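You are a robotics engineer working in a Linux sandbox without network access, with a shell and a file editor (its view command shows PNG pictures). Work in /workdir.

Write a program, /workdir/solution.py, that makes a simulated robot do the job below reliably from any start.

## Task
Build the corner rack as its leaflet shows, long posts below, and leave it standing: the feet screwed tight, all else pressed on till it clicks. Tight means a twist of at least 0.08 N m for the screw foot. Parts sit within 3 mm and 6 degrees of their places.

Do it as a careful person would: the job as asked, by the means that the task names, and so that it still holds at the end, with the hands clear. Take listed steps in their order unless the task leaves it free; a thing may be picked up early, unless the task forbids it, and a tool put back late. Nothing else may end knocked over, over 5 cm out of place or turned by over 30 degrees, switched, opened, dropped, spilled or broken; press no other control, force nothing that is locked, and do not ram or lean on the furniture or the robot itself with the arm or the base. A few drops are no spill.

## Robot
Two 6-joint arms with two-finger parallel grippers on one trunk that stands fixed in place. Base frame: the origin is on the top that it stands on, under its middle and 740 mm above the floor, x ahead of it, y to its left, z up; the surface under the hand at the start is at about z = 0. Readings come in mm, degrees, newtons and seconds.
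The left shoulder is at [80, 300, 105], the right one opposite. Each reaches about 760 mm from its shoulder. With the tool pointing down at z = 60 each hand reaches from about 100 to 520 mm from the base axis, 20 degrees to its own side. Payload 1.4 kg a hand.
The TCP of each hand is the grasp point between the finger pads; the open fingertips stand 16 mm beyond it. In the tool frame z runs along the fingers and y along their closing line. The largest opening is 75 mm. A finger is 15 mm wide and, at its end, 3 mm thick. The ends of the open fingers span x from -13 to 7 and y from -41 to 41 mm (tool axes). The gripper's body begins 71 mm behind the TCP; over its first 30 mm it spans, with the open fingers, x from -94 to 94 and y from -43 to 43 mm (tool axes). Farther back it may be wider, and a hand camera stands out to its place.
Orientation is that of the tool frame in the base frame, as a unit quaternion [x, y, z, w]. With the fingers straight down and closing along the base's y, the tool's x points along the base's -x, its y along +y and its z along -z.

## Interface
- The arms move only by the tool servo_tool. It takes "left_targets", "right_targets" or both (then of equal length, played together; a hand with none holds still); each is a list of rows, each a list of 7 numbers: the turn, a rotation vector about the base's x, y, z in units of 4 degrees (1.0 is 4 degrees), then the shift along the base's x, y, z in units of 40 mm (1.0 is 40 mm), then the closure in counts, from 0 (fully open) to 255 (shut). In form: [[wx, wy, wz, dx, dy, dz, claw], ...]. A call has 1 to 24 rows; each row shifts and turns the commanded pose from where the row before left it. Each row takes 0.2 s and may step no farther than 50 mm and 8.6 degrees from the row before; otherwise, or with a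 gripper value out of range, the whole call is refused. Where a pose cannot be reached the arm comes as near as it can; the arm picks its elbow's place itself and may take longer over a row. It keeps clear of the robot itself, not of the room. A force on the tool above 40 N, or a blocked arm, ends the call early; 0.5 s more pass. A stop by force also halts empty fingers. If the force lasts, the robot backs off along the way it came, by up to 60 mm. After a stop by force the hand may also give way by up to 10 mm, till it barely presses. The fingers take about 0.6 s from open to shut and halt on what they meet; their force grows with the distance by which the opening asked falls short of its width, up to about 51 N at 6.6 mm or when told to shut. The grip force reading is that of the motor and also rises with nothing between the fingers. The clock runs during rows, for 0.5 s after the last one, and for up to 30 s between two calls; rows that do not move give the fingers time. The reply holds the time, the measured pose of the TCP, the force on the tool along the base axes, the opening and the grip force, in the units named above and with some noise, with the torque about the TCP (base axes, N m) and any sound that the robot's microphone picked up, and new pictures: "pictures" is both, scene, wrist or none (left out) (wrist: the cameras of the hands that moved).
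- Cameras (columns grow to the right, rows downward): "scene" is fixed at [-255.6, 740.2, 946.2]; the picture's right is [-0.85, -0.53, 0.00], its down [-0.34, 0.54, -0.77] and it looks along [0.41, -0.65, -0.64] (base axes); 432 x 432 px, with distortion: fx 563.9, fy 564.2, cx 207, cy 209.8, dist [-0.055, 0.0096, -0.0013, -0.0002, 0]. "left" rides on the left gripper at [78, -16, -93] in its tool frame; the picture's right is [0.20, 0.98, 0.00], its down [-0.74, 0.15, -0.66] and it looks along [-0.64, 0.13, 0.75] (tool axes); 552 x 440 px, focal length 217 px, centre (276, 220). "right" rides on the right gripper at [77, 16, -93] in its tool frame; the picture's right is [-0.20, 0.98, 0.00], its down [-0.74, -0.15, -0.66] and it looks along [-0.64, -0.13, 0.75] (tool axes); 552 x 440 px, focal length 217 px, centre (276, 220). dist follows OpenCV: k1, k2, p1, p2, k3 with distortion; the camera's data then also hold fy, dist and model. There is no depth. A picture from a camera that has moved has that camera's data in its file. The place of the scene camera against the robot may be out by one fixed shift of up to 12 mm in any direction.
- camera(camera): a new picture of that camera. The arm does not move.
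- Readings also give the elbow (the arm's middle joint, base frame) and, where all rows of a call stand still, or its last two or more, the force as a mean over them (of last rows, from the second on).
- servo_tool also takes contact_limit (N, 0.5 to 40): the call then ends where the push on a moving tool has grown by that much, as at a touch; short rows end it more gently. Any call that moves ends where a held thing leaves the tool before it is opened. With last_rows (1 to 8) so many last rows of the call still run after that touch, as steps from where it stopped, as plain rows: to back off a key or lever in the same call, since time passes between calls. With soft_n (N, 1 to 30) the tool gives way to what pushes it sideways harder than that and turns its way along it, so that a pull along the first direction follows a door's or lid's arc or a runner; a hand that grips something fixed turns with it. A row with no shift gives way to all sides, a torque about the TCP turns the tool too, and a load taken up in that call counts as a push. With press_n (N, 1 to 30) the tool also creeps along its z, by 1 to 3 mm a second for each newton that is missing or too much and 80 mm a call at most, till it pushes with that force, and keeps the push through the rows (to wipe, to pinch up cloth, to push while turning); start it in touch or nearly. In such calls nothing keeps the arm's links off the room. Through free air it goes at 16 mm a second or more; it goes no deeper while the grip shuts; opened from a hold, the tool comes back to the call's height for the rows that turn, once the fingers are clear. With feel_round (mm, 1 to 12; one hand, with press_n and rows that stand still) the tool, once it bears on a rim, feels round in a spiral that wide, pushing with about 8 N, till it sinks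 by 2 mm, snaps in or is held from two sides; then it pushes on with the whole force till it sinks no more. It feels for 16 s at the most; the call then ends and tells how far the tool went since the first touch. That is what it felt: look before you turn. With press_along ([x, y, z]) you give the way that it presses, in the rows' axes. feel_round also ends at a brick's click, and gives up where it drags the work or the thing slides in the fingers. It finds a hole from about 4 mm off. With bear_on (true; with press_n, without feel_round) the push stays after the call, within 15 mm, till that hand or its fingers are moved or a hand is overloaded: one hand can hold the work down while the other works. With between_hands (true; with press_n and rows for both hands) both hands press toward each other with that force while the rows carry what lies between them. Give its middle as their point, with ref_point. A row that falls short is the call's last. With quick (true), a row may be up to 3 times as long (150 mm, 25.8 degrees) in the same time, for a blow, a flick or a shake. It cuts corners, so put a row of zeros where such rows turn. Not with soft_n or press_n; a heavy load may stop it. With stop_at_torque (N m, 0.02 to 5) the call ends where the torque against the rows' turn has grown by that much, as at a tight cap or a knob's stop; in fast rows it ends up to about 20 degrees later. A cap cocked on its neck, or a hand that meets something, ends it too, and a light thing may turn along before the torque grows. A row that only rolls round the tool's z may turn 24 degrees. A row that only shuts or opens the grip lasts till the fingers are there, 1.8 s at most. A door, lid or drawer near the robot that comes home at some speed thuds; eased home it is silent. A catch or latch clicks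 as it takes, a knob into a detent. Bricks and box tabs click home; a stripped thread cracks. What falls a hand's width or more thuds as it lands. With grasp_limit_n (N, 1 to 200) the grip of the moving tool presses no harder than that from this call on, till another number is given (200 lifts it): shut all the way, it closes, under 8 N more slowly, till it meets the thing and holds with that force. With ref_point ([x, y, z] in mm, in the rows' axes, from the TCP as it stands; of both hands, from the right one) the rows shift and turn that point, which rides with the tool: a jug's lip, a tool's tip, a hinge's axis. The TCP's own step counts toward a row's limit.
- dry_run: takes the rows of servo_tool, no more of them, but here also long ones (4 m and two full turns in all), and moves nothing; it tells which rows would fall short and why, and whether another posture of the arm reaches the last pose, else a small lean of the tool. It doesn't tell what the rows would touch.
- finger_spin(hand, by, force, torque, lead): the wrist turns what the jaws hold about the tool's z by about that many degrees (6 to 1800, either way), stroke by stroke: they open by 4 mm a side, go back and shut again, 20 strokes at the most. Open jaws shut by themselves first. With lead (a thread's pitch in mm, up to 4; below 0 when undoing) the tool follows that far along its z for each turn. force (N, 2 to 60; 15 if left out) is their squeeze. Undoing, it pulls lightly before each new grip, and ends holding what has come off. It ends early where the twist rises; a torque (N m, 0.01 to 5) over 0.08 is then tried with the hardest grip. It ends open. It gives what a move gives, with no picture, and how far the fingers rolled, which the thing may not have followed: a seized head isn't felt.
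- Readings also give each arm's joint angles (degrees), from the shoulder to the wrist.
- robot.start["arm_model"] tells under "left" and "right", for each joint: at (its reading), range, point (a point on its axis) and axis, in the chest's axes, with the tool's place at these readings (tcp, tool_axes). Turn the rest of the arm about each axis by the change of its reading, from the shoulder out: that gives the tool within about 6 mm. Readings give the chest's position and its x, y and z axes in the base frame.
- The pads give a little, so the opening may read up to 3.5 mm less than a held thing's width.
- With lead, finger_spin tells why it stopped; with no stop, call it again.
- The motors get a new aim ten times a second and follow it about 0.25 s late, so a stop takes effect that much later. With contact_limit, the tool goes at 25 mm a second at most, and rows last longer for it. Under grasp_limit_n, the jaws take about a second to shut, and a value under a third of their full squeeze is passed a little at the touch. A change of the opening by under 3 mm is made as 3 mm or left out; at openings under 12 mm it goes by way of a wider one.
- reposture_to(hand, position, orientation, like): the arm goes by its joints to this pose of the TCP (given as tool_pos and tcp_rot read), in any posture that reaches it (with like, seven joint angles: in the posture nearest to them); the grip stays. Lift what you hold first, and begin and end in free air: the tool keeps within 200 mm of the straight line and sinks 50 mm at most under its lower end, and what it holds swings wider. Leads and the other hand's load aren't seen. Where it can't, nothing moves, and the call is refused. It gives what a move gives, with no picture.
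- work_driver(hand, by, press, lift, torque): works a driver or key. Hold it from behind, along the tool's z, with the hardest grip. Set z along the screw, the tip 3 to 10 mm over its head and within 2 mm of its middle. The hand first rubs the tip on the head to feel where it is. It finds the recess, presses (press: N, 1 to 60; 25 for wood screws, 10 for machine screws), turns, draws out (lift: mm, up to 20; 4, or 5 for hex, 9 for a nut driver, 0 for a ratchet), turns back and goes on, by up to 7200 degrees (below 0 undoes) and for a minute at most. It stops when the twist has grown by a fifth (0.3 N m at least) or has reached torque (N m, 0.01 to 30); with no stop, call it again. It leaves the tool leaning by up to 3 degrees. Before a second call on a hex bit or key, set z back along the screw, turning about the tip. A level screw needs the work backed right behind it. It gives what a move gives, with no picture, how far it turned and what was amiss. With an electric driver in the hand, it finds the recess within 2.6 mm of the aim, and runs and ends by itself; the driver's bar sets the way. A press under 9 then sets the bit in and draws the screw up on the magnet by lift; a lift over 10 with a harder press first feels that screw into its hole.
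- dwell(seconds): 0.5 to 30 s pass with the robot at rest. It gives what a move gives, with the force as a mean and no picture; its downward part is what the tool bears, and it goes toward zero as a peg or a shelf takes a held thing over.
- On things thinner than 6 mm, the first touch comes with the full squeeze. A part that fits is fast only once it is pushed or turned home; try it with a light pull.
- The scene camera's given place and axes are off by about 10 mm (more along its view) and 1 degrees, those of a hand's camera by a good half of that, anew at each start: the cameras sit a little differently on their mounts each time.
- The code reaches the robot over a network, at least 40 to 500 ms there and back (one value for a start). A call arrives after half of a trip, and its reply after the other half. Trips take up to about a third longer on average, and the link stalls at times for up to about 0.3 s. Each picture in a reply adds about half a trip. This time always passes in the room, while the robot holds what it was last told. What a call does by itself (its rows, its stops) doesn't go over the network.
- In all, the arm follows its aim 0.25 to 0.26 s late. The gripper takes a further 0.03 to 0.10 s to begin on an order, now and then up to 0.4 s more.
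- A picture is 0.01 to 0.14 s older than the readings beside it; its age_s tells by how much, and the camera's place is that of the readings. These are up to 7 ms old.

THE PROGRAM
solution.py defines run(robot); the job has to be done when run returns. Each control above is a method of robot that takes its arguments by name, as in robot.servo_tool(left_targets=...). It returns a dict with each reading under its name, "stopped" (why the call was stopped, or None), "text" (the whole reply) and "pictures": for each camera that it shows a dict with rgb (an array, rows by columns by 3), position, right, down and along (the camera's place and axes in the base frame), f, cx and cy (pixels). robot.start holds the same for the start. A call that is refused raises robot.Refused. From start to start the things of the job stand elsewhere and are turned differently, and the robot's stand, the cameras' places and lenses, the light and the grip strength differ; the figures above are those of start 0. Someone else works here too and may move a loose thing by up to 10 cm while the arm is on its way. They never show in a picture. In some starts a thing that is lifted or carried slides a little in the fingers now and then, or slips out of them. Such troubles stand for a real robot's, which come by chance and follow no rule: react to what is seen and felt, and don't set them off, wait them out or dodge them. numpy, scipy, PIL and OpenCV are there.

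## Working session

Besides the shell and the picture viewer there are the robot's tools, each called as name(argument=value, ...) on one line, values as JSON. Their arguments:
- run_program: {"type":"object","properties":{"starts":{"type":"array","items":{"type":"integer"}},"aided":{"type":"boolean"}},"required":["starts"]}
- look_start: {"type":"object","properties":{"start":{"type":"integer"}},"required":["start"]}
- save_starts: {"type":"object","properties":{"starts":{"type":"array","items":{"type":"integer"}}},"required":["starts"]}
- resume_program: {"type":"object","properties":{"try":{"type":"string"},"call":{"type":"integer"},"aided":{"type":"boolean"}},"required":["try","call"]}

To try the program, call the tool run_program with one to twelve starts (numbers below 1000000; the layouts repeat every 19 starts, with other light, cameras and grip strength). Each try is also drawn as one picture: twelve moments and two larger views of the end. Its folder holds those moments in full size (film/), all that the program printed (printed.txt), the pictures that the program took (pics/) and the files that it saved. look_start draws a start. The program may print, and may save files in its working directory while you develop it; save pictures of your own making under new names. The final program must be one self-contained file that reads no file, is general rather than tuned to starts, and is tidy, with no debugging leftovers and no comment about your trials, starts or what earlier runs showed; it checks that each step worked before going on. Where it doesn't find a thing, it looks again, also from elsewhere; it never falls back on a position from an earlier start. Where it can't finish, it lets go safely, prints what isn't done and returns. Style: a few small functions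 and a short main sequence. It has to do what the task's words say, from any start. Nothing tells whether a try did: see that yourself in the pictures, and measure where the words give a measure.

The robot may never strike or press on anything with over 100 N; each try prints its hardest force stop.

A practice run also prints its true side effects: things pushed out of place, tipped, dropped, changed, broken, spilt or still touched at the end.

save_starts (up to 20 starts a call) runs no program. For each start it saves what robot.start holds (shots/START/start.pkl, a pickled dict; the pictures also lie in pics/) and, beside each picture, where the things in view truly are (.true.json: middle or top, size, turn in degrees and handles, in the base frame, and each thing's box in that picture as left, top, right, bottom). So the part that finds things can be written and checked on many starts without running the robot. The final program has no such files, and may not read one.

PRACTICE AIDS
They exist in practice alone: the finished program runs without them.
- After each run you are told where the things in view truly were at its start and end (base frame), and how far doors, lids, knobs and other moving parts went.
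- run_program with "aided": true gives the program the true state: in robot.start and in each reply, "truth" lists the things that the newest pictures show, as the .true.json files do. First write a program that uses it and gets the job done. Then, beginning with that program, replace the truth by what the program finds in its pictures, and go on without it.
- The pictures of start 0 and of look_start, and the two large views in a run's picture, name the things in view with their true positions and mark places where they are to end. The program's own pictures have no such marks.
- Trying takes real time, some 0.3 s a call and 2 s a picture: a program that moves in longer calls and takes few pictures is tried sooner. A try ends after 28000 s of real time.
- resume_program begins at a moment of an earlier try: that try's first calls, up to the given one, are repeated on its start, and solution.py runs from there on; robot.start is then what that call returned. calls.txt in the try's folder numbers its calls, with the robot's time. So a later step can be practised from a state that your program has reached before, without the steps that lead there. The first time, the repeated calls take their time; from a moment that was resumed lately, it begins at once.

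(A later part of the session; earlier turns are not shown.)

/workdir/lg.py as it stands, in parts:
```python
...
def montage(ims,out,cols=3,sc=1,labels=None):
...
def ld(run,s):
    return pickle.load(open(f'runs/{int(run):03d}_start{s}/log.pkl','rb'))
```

View /workdir/v/m.png

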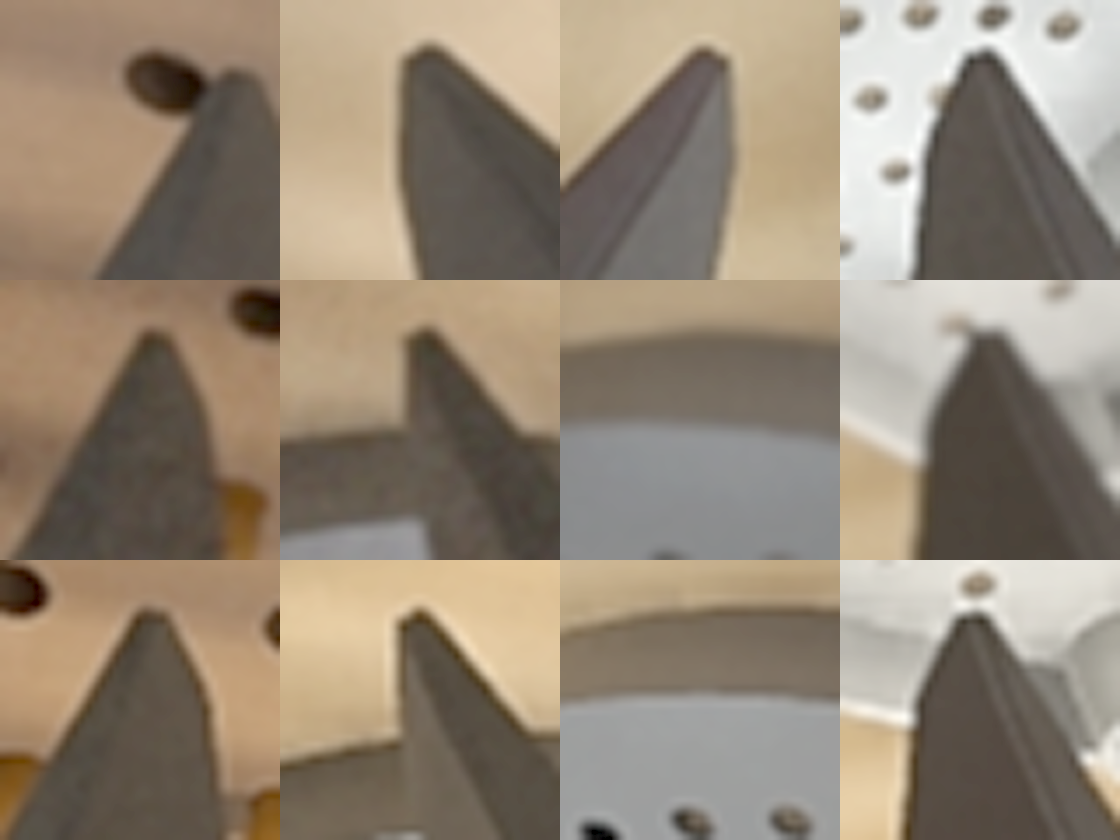

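```bash
cd /workdir && ls && cat src/a_geo.py
```

```text
devlib.py
geo1.py
geo2.py
geo3.pkl
geo3.py
geo4.py
geo5.py
geo6.py
kin.py
lg.py
mont.py
pics
rec.py
runs
shots
solution.py
src
start0
t1.py
t2.py
t3.py
t4.py
t5.py
t6.py
tab.py
v
"""Builds the corner rack: feet, long posts, pink tray, short posts, white tray, finials, guard rail.

Lengths are in mm and poses are 4 x 4 matrices in the base frame. The arms are first calibrated on the
trays' hole patterns; every part is then measured in the hand cameras before it is gripped or set in.
"""
import itertools

import cv2
import numpy as np
from scipy.ndimage import map_coordinates
from scipy.optimize import least_squares
from scipy.spatial import cKDTree
from scipy.spatial.transform import Rotation

UP = np.array([0.0, 0.0, 1.0])


class Trouble(Exception):
    """A step that could not be done."""


# ---------------------------------------------------------------- poses

def turn(axis, degrees):
    """Turn about axis 0, 1 or 2; an array of angles gives an array of poses."""
    a = np.radians(degrees)
    i, j = (axis + 1) % 3, (axis + 2) % 3
    T = np.tile(np.eye(4), np.shape(a) + (1, 1))
    T[..., i, i] = T[..., j, j] = np.cos(a)
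    T[..., j, i], T[..., i, j] = np.sin(a), -np.sin(a)
    return T


def shift(x=0.0, y=0.0, z=0.0):
    p = np.stack(np.broadcast_arrays(x, y, z), -1)
    T = np.tile(np.eye(4), p.shape[:-1] + (1, 1))
    T[..., :3, 3] = p
    return T


def pose(R, p):
    T = shift(*p)
    T[:3, :3] = R
    return T


def inv(T):
    return np.linalg.inv(T)


def place(T, points):
    """Points (n x 3) carried by one pose or by an array of poses."""
    return np.asarray(points, float) @ np.swapaxes(T[..., :3, :3], -1, -2) + T[..., None, :3, 3]


def spot(T, point):
    return place(T, [point])[..., 0, :]


def nudge(T, step, about=(0, 0, 0)):
    """T turned (degrees) about its own point and shifted, both along the base axes."""
    c = spot(T, about)
    return pose(Rotation.from_rotvec(step[:3], degrees=True).as_matrix(), c + step[3:]) @ shift(*-c) @ T


def gap(A, B, about=(0, 0, 0)):
    """The step that nudges B onto A."""
    w = Rotation.from_matrix(A[:3, :3] @ B[:3, :3].T).as_rotvec(degrees=True)
    return np.r_[w, spot(A, about) - spot(B, about)]


def norm(v):
    return np.linalg.norm(v, axis=-1)


def unit(v):
    return v / (norm(v)[..., None] + 1e-12)


def heading(v):
    return np.degrees(np.arctan2(v[..., 1], v[..., 0]))


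def lean(T):
    """Degrees between a pose's z axis and the vertical."""
    return np.degrees(np.arccos(np.clip(T[..., 2, 2], -1, 1)))


def grid(*ranges):
    return [g.ravel() for g in np.meshgrid(*ranges, indexing="ij")]


# ---------------------------------------------------------------- arm kinematics
# Joints: swing, shoulder, elbow, wrist pitch, wrist side, roll.

UPPER_ARM, FOREARM, ELBOW_KINK, WRIST = 264.0, 252.2, 13.77, 74.0
SHOULDER, TCP_FROM_WRIST = (20.0, 0.0, 105.0), np.array([44.0, 0.0, 166.3])
JOINT_LOW = np.array([-120.0, -88, 2, -88, -88, -118])
JOINT_HIGH = np.array([120.0, 118, 175, 88, 88, 118])


def links(base, q):
    """Poses of the shoulder, elbow, pitch joint, side joint and tool."""
    q = np.moveaxis(np.asarray(q, float), -1, 0)
    shoulder = shift(*base) @ turn(2, q[0]) @ shift(*SHOULDER) @ turn(1, q[1])
    elbow = shoulder @ shift(z=UPPER_ARM) @ turn(1, q[2] - ELBOW_KINK)
    pitch = elbow @ shift(z=FOREARM) @ turn(1, q[3] + ELBOW_KINK)
    side = pitch @ shift(z=WRIST) @ turn(0, q[4])
    return shoulder, elbow, pitch, side, side @ turn(2, q[5]) @ shift(*TCP_FROM_WRIST)


def joints_for(base, T):
    """Joint angles for tool poses; NaN where the arm is too short."""
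    wrist = spot(T, -TCP_FROM_WRIST) - base
    swing = heading(wrist)
    R = (turn(2, -swing) @ T)[..., :3, :3]
    pitch = np.arctan2(R[..., 0, 2], R[..., 2, 2]) % (2 * np.pi)
    side, roll = np.arcsin(np.clip(-R[..., 1, 2], -1, 1)), np.arctan2(R[..., 1, 0], R[..., 1, 1])
    out = norm(wrist[..., :2]) - SHOULDER[0] - WRIST * np.sin(pitch)
    up = wrist[..., 2] - SHOULDER[2] - WRIST * np.cos(pitch)
    cosine = (out ** 2 + up ** 2 - UPPER_ARM ** 2 - FOREARM ** 2) / (2 * UPPER_ARM * FOREARM)
    bend = np.arccos(np.where(np.abs(cosine) <= 1, cosine, np.nan))
    upper = np.arctan2(out, up) - np.arctan2(FOREARM * np.sin(bend), UPPER_ARM + FOREARM * np.cos(bend))
    elbow = bend + np.radians(ELBOW_KINK)
    return np.degrees(np.stack([np.radians(swing), upper, elbow, pitch - upper - elbow, side, roll], -1))


def joint_room(q):
    """Degrees left to the nearest joint limit."""
    return np.nan_to_num(np.minimum(q - JOINT_LOW, JOINT_HIGH - q).min(-1), nan=-99.0)


def tool_at(point, toward, tilt=0.0, roll=0.0, side=0.0):
    """Tool pose: straight down, then tilted so that the fingers point along the heading `toward`."""
    return shift(*point) @ turn(2, toward) @ turn(1, 180 - np.asarray(tilt)) @ turn(0, side) @ turn(2, roll)
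```

```bash
cd /workdir && cat solution.py | sed -n '/^class Rec/,$p' && cat lg.py && cat geo3.py
```

```text
class Rec:
    def __init__(s,robot):
        s._r=robot; s.start=robot.start; s.Refused=robot.Refused; s.log=[dict(robot.start,call='start',kw={})]
    def __getattr__(s,n):
        def f(**kw):
            r=getattr(s._r,n)(**kw); s.log.append(dict(r,call=n,kw=kw)); return r
        return f
    def save(s): _pk.dump(s.log,open('log.pkl','wb'))
def run(robot):
    robot=Rec(robot)
    B={'left':np.array([60,300,0.]),'right':np.array([60,-300,0.])}
    st={'r':robot.start}
    def now(h): r=st['r']; return pose(Rotation.from_quat(r[h+'_tcp_rot']).as_matrix(),r[h+'_tool_pos'])
    def go(h,T,pics='wrist'):
        q0,q1=joints_for(B[h],now(h)),joints_for(B[h],T)
        if joint_room(q1)<0: print('unreachable',h,T[:3,3],q1); return
        for n in range(2,60):
            P=links(B[h],np.linspace(q0,q1,n))[-1]; S=np.array([gap(b,a) for a,b in zip(P,P[1:])])
            if norm(S[:,:3]).max()<8 and norm(S[:,3:]).max()<35: break
        rows=[list(s/[4,4,4,40,40,40])+[0] for s in S]+[[0]*7]
        while rows:
            st['r']=r=robot.servo_tool(**{h+'_targets':rows[:24]},pictures=pics if len(rows)<=24 else 'none'); rows=rows[24:]
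        if r['stopped'] or any('reach' in k for k in r): print(h,T[:3,3],r['stopped'],[v for k,v in r.items() if 'reach' in k])
    def pol(h,r,az,z,tilt=0,roll=0,side=0,pics='wrist'):
        go(h,tool_at(B[h]+[r*np.cos(np.radians(az)),r*np.sin(np.radians(az)),z],az,tilt,roll,side),pics)
    pol('right',337,0,165,10,pics='none'); pol('left',337,0,165,10,pics='none')
    for a in [(420,18,180,22),(430,-4,180,22),(330,-6,165,9),(230,-8,160,4),(150,-8,150,6),(170,25,150,3),(190,55,145,0),(300,10,165,8),(300,45,145,2),(390,40,150,15)]: pol('right',*a)
    for a in [(330,35,130,5,60),(330,35,130,5,-60),(330,35,130,10,0,25),(330,35,130,10,0,-25),(400,32,130,35)]: pol('right',*a)
    pol('right',250,0,200,20,pics='none')
    for a in [(420,-25,150,18),(320,-35,145,3),(200,-50,145,0),(290,-65,145,0),(400,-50,150,15),(270,-45,130,0,60),(270,-45,130,0,-60),(270,-45,130,5,0,25),(270,-45,130,5,0,-25),(330,-45,130,35)]: pol('left',*a)
    robot.save()
import pickle,sys,numpy as np
from PIL import Image, ImageDraw
def load(run):
    import glob
    return pickle.load(open(glob.glob(f'runs/{int(run):03d}_*/log.pkl')[0],'rb'))
def montage(ims,out,cols=3,sc=1,labels=None):
    ims=[Image.fromarray(np.ascontiguousarray(i)) for i in ims]
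    ims=[i.resize((int(i.width*sc),int(i.height*sc)),Image.LANCZOS) for i in ims]
    w=max(i.width for i in ims);h=max(i.height for i in ims)
    W=Image.new('RGB',(w*cols,h*((len(ims)+cols-1)//cols)))
    for k,i in enumerate(ims):
        if labels: ImageDraw.Draw(i).text((3,3),str(labels[k]),fill=(255,255,0))
        W.paste(i,(w*(k%cols),h*(k//cols)))
    W.save(out)
def ld(run,s):
    return pickle.load(open(f'runs/{int(run):03d}_start{s}/log.pkl','rb'))
from lg import *
import cv2
from scipy.optimize import least_squares
from scipy.spatial.transform import Rotation as Rot
from scipy.spatial import cKDTree
from scipy.ndimage import map_coordinates
from kin import Rz,Rx,Ry,rv
L=load(4)
def cam(p): return np.array([p['right'],p['down'],p['along']]).T,np.array(p['position'])
def blobs(rgb):
    im=np.log(cv2.GaussianBlur(rgb.astype('f4'),(0,0),.6)+12); bg=np.log(cv2.medianBlur(rgb,25).astype('f4')+12)
    d=(bg-im).max(2)
    n,lab,st,c=cv2.connectedComponentsWithStats((d>.25).astype('u1'),connectivity=4)
    w,h,a=st[:,2],st[:,3],st[:,4]
    return c[(a>5)&(a<300)&(a>.5*w*h)&(np.maximum(w,h)<2.5*np.minimum(w,h))]
G0=dict(c=0,r0=35.7,r1=56.1,r2=76.5,r3=96.9,r4=115.2,a0=33,a1=33,a2=33,a3=33,a4=33,rh=3.2,zf=3,Lx=91.92,Ly=91.92,ro=9.8,rc=8.2,zs=30,zw=28,wo=8.7,wi=6.7,Ra=139,Ri=137,ca=0,sx=115,sy=60,so=6,si=4,zr=30,rcu=8.5,rou=11)
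def holes(g):
    return np.array([[g['c']+g['r%d'%k]*np.cos(a),g['r%d'%k]*np.sin(a),0] for k,n in enumerate([3,5,7,9,9]) for a in np.linspace(-1,1,n)*np.radians(g['a%d'%k])])
def circ(c,r,n,a0=0,a1=360):
    a=np.radians(np.linspace(a0,a1,n,endpoint=False)); u=np.c_[np.cos(a),np.sin(a),0*a]
    return np.c_[np.array(c)+r*u,-u[:,1],u[:,0],0*a]
def line(a,b,n):
    a,b=np.array(a,float),np.array(b,float)
    return np.c_[a+np.linspace(0,1,n)[:,None]*(b-a),np.tile((b-a)/np.linalg.norm(b-a),(n,1))]
def model(g,kind):
    under=kind=='grey'
    E=[circ(h+[0,0,0 if under else g['zf']],g['rh'],8) for h in holes(g)]
    S=[(0,0),(g['Lx'],g['Ly']),(g['Lx'],-g['Ly'])]
    for s in S:
        if under: E+=[circ([*s,0],g['rcu'],24)]
        else: E+=[circ([*s,g['zs']],g['ro'],24),circ([*s,g['zs']],g['rc'],24)]
    for sg in(1,-1):
        u=np.array([1,sg,0])/2**.5; n=np.array([-1,sg,0])/2**.5
        for o in ([g['wo']] if under else [g['wo'],g['wi']]):
            z=np.array([0,0,0 if under else g['zw']]); E+=[line(u*14+n*o+z,u*112+n*o+z,20)]
    for r in ([g['Ra']] if under else [g['Ra'],g['Ri']]): E+=[circ([g['ca'],0,0 if under else g['zw']],r,40,-34,35)]
    if kind=='white':
        for sg in(1,-1): E+=[circ([g['sx'],sg*g['sy'],g['zr']],g['so'],16),circ([g['sx'],sg*g['sy'],g['zr']],g['si'],16)]
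    return np.vstack(E)
def pr(T,X):
    d=X@T[0].T+T[1]; return 217*d[:,:2]/d[:,2:]+[275.5,219.5]
def search(im,T,M,rng):
    P=pr(T,M[:,:3]); t=pr(T,M[:,:3]+.1*M[:,3:])-P; t/=np.linalg.norm(t,axis=1)[:,None]; N=np.c_[-t[:,1],t[:,0]]
    s=np.arange(-rng-.5,rng+.51,.25); Q=P[:,None]+s[None,:,None]*N[:,None]
    V=np.stack([map_coordinates(im[...,c],[Q[...,1],Q[...,0]],order=1) for c in range(3)],-1)
    D=np.linalg.norm(V[:,4:]-V[:,:-4],axis=2); s=s[2:-2]
    k=D.argmax(1); ok=(k>0)&(k<len(s)-1)&(D.max(1)>.04)&(P[:,0]>5)&(P[:,0]<546)&(P[:,1]>5)&(P[:,1]<434)
    W=np.clip(D-.7*D.max(1,keepdims=True),0,None)*(np.abs(s[None]-s[k][:,None])<1.3); o=(W*s).sum(1)/(W.sum(1)+1e-9)
    return P+o[:,None]*N,N,ok
def upd(T,x): return rv(x[:3])@T[0],rv(x[:3])@T[1]+x[3:]
TR={'grey':(407,-135,70,180),'pink':(267,128,-95,0),'white':(461,124,-92,0)}
def world(kind):
    x,y,yaw,t=TR[kind]
    R=Rz(yaw+90)@Rx(180) if t else Rz(yaw-90)
    return R,np.array([x,y,15])-R@[63,0,15]
if __name__=='__main__':
    obs=[]
    for i,r in enumerate(L):
        if r['tag']!='tray': continue
        (h,p),=r['pictures'].items(); Rc,tc=cam(p); B=blobs(p['rgb']); tree=cKDTree(B)
        for kind in TR:
            R,t=world(kind); T=(Rc.T@R,Rc.T@(t-tc)); H=holes(G0)+[0,0,0 if kind=='grey' else 2.5]
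            if (H@T[0].T+T[1])[:,2].min()<30 or np.linalg.norm(T[0]@[63,0,0]+T[1])>330: continue
            best=max(((np.exp(-tree.query(pr(upd(T,np.array([a,b,c,0,0,0])),H))[0]**2/18).sum(),a,b,c) for a in np.arange(-.12,.121,.012) for b in np.arange(-.12,.121,.012) for c in (-.06,-.03,0,.03,.06)))
            T=upd(T,np.array([*best[1:],0,0,0]))
            for th in (5,4,3,2):
                d,j=tree.query(pr(T,H)); m=d<th
                if m.sum()<8: break
                T=upd(T,least_squares(lambda x:(pr(upd(T,x),H[m])-B[j[m]]).ravel(),np.zeros(6)).x)
            if m.sum()>=13:
                obs.append(dict(i=i,h=h,kind=kind,T=T,im=np.log(cv2.GaussianBlur(p['rgb'].astype('f4'),(0,0),.5)+12))); print(i,kind,m.sum(),end='; ')
    keys=[k for k in G0 if k not in("Lx","Ly","zs","c","ca")]; g=dict(G0)
    for rng in (3,3,3,2,2,1.5,1.5,1.5,1.2,1.2):
        Hs=np.zeros((len(keys),)*2)+np.eye(len(keys))*.05; bs=np.zeros(len(keys)); st=[];rr=[]
        Ms={k:model(g,k) for k in TR}; dM={k:[model({**g,q:g[q]+.01},k)[:,:3] for q in keys] for k in TR}
        for o in obs:
            M=Ms[o['kind']]; Q,N,ok=search(o['im'],o['T'],M,rng)
            f=lambda T,X:((pr(T,X)-Q)*N).sum(1)[ok]
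            r=f(o['T'],M[:,:3]); w=1/(1+(r/(rng/4))**2)
            A=np.array([(f(upd(o['T'],e*1e-4),M[:,:3])-r)/1e-4 for e in np.eye(6)]).T; Bm=np.array([(f(o['T'],X)-r)/.01 for X in dM[o['kind']]]).T
            Ai=np.linalg.inv(A.T@(A*w[:,None])); AB=A.T@(Bm*w[:,None]); Ar=A.T@(r*w)
            Hs+=Bm.T@(Bm*w[:,None])-AB.T@Ai@AB; bs+=Bm.T@(r*w)-AB.T@Ai@Ar; st.append((Ai,AB,Ar)); rr.append(np.median(np.abs(r)))
        d=-np.linalg.solve(Hs,bs)
        for k,x in zip(keys,d): g[k]+=x
        for o,(Ai,AB,Ar) in zip(obs,st): o['T']=upd(o['T'],-Ai@(Ar+AB@d))
    print('\n',np.mean(rr),{k:round(float(v),2) for k,v in g.items()})
    pickle.dump(([{k:v for k,v in o.items() if k!='im'} for o in obs],g),open('geo3.pkl','wb'))
    ims=[]
    for kind,i in (('grey',12),('white',71),('pink',76),("white",72)):
        o=[o for o in obs if o['kind']==kind and o['i']==i]
        if not o: continue
        o=o[0]; im=cv2.resize(L[i]['pictures'][o['h']]['rgb'],None,fx=2,fy=2,interpolation=cv2.INTER_CUBIC)
        for x,y in (pr(o['T'],model(g,kind)[:,:3])*2+.5).round().astype(int): cv2.circle(im,(x,y),1,(0,255,0),-1)
        ims.append(im[:500,150:1000][::-1,::-1])
    montage(ims,'v/m.png',2)
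```

View /workdir/start0/pics/000_scene.png

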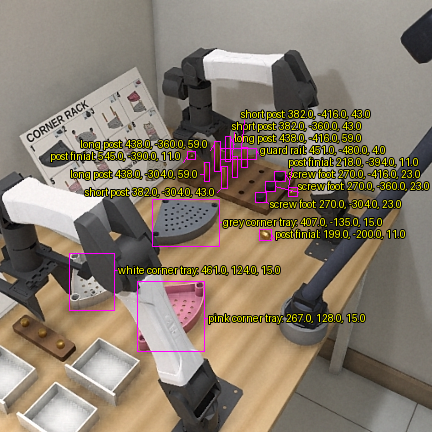

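```bash
cd /workdir && python -c "
from lg import *
L=ld(9,0)
print(L[3].keys()); print(L[3]['text'][:1500])
for t in L[3]['truth']: print(t)
print(L[3]['pictures']['right'].keys())
montage([L[i]['pictures']['right']['rgb'][::-1,::-1] for i in (3,4,5,6,10,11)],'v/m.png',3,1,[3,4,5,6,10,11])
"; cat geo5.py
```

```text
dict_keys(['stopped', 'text', 'time', 'left_tool_pos', 'left_tcp_rot', 'left_ft_force', 'left_ft_torque', 'left_gripper_width', 'left_grip_force', 'left_joint angles', 'left_elbow', 'right_tool_pos', 'right_tcp_rot', 'right_ft_force', 'right_ft_torque', 'right_gripper_width', 'right_grip_force', 'right_joint angles', 'right_elbow', "right joints allow a turn about the tool's z of", 'chest position', 'chest axes', 'truth', 'pictures', 'call', 'kw'])
time: 5.2
left_tool_pos: [396.6, 298.5, 163.0]
left_tcp_rot: [0.001, 0.997, -0.001, 0.083]
left_ft_force: [1.4, -0.1, 0.5]
left_ft_torque: [-0.01, 0.0, -0.01]
left_gripper_width: 75.0
left_grip_force: 0.1
left_joint angles: [0.2, 16.0, 0.0, 76.7, 77.8, 89.9, 0.1]
left_elbow: [152.9, 299.9, 359.0]
right_tool_pos: [457.6, -174.1, 181.5]
right_tcp_rot: [-0.15, 0.97, 0.029, 0.188]
right_ft_force: [-2.6, -0.4, -1.8]
right_ft_torque: [0.03, 0.02, -0.01]
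right_gripper_width: 75.0
right_grip_force: 0.0
right_joint angles: [17.6, 24.0, 0.0, 62.5, 71.6, 90.0, -0.1]
right_elbow: [181.9, -262.0, 345.9]
right joints allow a turn about the tool's z of: [120.0, -120.0]
chest position: [0.1, 0.0, 105.0]
chest axes: [[1.0, 0.0, 0.0], [0.0, 1.0, 0.0], [0.0, 0.0, 1.0]]
{'name': 'grey corner tray', 'centre': [407.0, -135.0, 15.0], 'size': [203.0, 148.0, 30.0], 'yaw': 70.0, 'tilt': 180, 'foot_top_z': [0.0, 30.0]}
{'name': 'screw foot', 'centre': [270.0, -304.0, 23.0], 'size': [28.0, 28.0, 28.0], 'yaw': -90.0, 'tilt': 180, 'foot_top_z': [9.0, 37.0]}
{'name': 'screw foot', 'centre': [270.0, -360.0, 23.0], 'size': [28.0, 28.0, 28.0], 'yaw': -90.0, 'tilt': 180, 'foot_top_z': [9.0, 37.0]}
{'name': 'screw foot', 'centre': [270.0, -416.0, 23.0], 'size': [28.0, 28.0, 28.0], 'yaw': -90.0, 'tilt': 180, 'foot_top_z': [9.0, 37.0]}
{'name': 'long post', 'centre': [438.0, -304.0, 59.0], 'size': [14.0, 14.0, 108.0], 'yaw': -90.0, 'tilt': 0, 'foot_top_z': [5.0, 113.0]}
{'name': 'long post', 'centre': [438.0, -360.0, 59.0], 'size': [14.0, 14.0, 108.0], 'yaw': -90.0, 'tilt': 0, 'foot_top_z': [5.0, 113.0]}
{'name': 'long post', 'centre': [438.0, -416.0, 59.0], 'size': [14.0, 14.0, 108.0], 'yaw': -90.0, 'tilt': 0, 'foot_top_z': [5.0, 113.0]}
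{'name': 'pink corner tray', 'centre': [267.0, 128.0, 15.0], 'size': [203.0, 148.0, 30.0], 'yaw': -95.0, 'tilt': 0, 'foot_top_z': [0.0, 30.0]}
{'name': 'short post', 'centre': [382.0, -304.0, 43.0], 'size': [14.0, 14.0, 76.0], 'yaw': -90.0, 'tilt': 0, 'foot_top_z': [5.0, 81.0]}
{'name': 'short post', 'centre': [382.0, -360.0, 43.0], 'size': [14.0, 14.0, 76.0], 'yaw': -90.0, 'tilt': 0, 'foot_top_z': [5.0, 81.0]}
{'name': 'short post', 'centre': [382.0, -416.0, 43.0], 'size': [14.0, 14.0, 76.0], 'yaw': -90.0, 'tilt': 0, 'foot_top_z': [5.0, 81.0]}
{'name': 'white corner tray', 'centre': [461.0, 124.0, 15.0], 'size': [203.0, 148.0, 30.0], 'yaw': -92.0, 'tilt': 0, 'foot_top_z': [0.0, 30.0]}
{'name': 'post finial', 'centre': [545.0, -390.0, 11.0], 'size': [21.0, 21.0, 30.0], 'yaw': 137.0, 'tilt': 90, 'foot_top_z': [0.0, 21.0]}
{'name': 'post finial', 'centre': [199.0, -200.0, 11.0], 'size': [21.0, 21.0, 30.0], 'yaw': -10.0, 'tilt': 90, 'foot_top_z': [0.0, 21.0]}
{'name': 'post finial', 'centre': [218.0, -394.0, 11.0], 'size': [21.0, 21.0, 30.0], 'yaw': -96.0, 'tilt': 90, 'foot_top_z': [0.0, 21.0]}
{'name': 'guard rail', 'centre': [451.0, -480.0, 4.0], 'size': [127.0, 24.0, 50.0], 'yaw': 177.0, 'tilt': 71, 'foot_top_z': [-17.0, 25.0]}
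dict_keys(['position', 'right', 'down', 'along', 'f', 'cx', 'cy', 'age_s', 'rgb'])
from geo3 import *
from kin import Kin,J
obs,g=pickle.load(open('geo3.pkl','rb'))
np.set_printoptions(linewidth=200,suppress=True)
for h in('right','left'):
    K=Kin(L[0],h); O=[o for o in obs if o['h']==h]
    r=L[0];Rc,tc=cam(r['pictures'][h]); Rt=Rot.from_quat(r[h+'_tcp_rot']).as_matrix(); Rm=Rt.T@Rc; tm=Rt.T@(tc-r[h+'_tool_pos'])
    Q=np.array([np.array(r[h+'_joint angles'])[J] for r in L])
    def res(x,use):
        dq,w,t,k,b,tr,base=x[:6],x[6:9],x[9:12],x[12:18]*use[0],x[18:24]*use[1],x[24:33].reshape(3,3),x[33:39]*use[2]
        out=[]
        for o in O:
            q=Q[o['i']]; p,R,P,A=K.fk(q,True)
            ms=[(P[1]+P[2])/2,(P[2]+P[3])/2,P[3],p+R@[-44,0,-120]]; wt=[1.3,1.,.5,1.]; first=[1,2,3,5]
            tau=np.array([sum(m*9.81*np.cross(c-P[j],[0,0,-1])@A[j]/1000 for c,m,f in zip(ms,wt,first) if f>=j) for j in range(6)])
            dirn=np.sign(Q[o['i']]-Q[o['i']-1])
            p1,R1=K.fk(q+dq+k*tau+b*dirn)
            Rc,tc=cam(L[o['i']]['pictures'][h])
            tc=p1+R1@R.T@(tc-p)+R1@t; Rc=R1@rv(np.radians(w))@R.T@Rc
            Rb=rv(np.radians(base[:3])); tc=Rb@(tc-P[0])+P[0]+base[3:]; Rc=Rb@Rc
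            Rw,tw=world(o['kind']); d=tr[list(TR).index(o['kind'])]; c=Rw@[63,0,0]+tw; Rw=Rz(d[2])@Rw; c=c+[d[0],d[1],0]
            out.append(np.r_[Rc@(o['T'][0]@[63,0,0]+o['T'][1])+tc-c,Rot.from_matrix(Rc@o['T'][0]@Rw.T).as_rotvec(degrees=True)])
        return np.array(out)
    sig=np.r_[[2]*6,[.6]*3,[5]*3,[1]*6,[.5]*6,[.7,.7,.4]*3,[.5]*3,[3]*3]
    for use in((0,0,0),(1,0,0),(1,1,0),(1,1,1)):
        s=least_squares(lambda x:np.r_[(res(x,use)/[.5,.5,.5,.2,.2,.2]).ravel(),x/sig],np.zeros(39)); x=s.x.round(2)
        print(h,use,'rms',res(s.x,use).std(0).round(2),'\n  dq',x[:6],'cam',x[6:12],'k',x[12:18],'b',x[18:24],'\n  tr',x[24:33],'base',x[33:])
```

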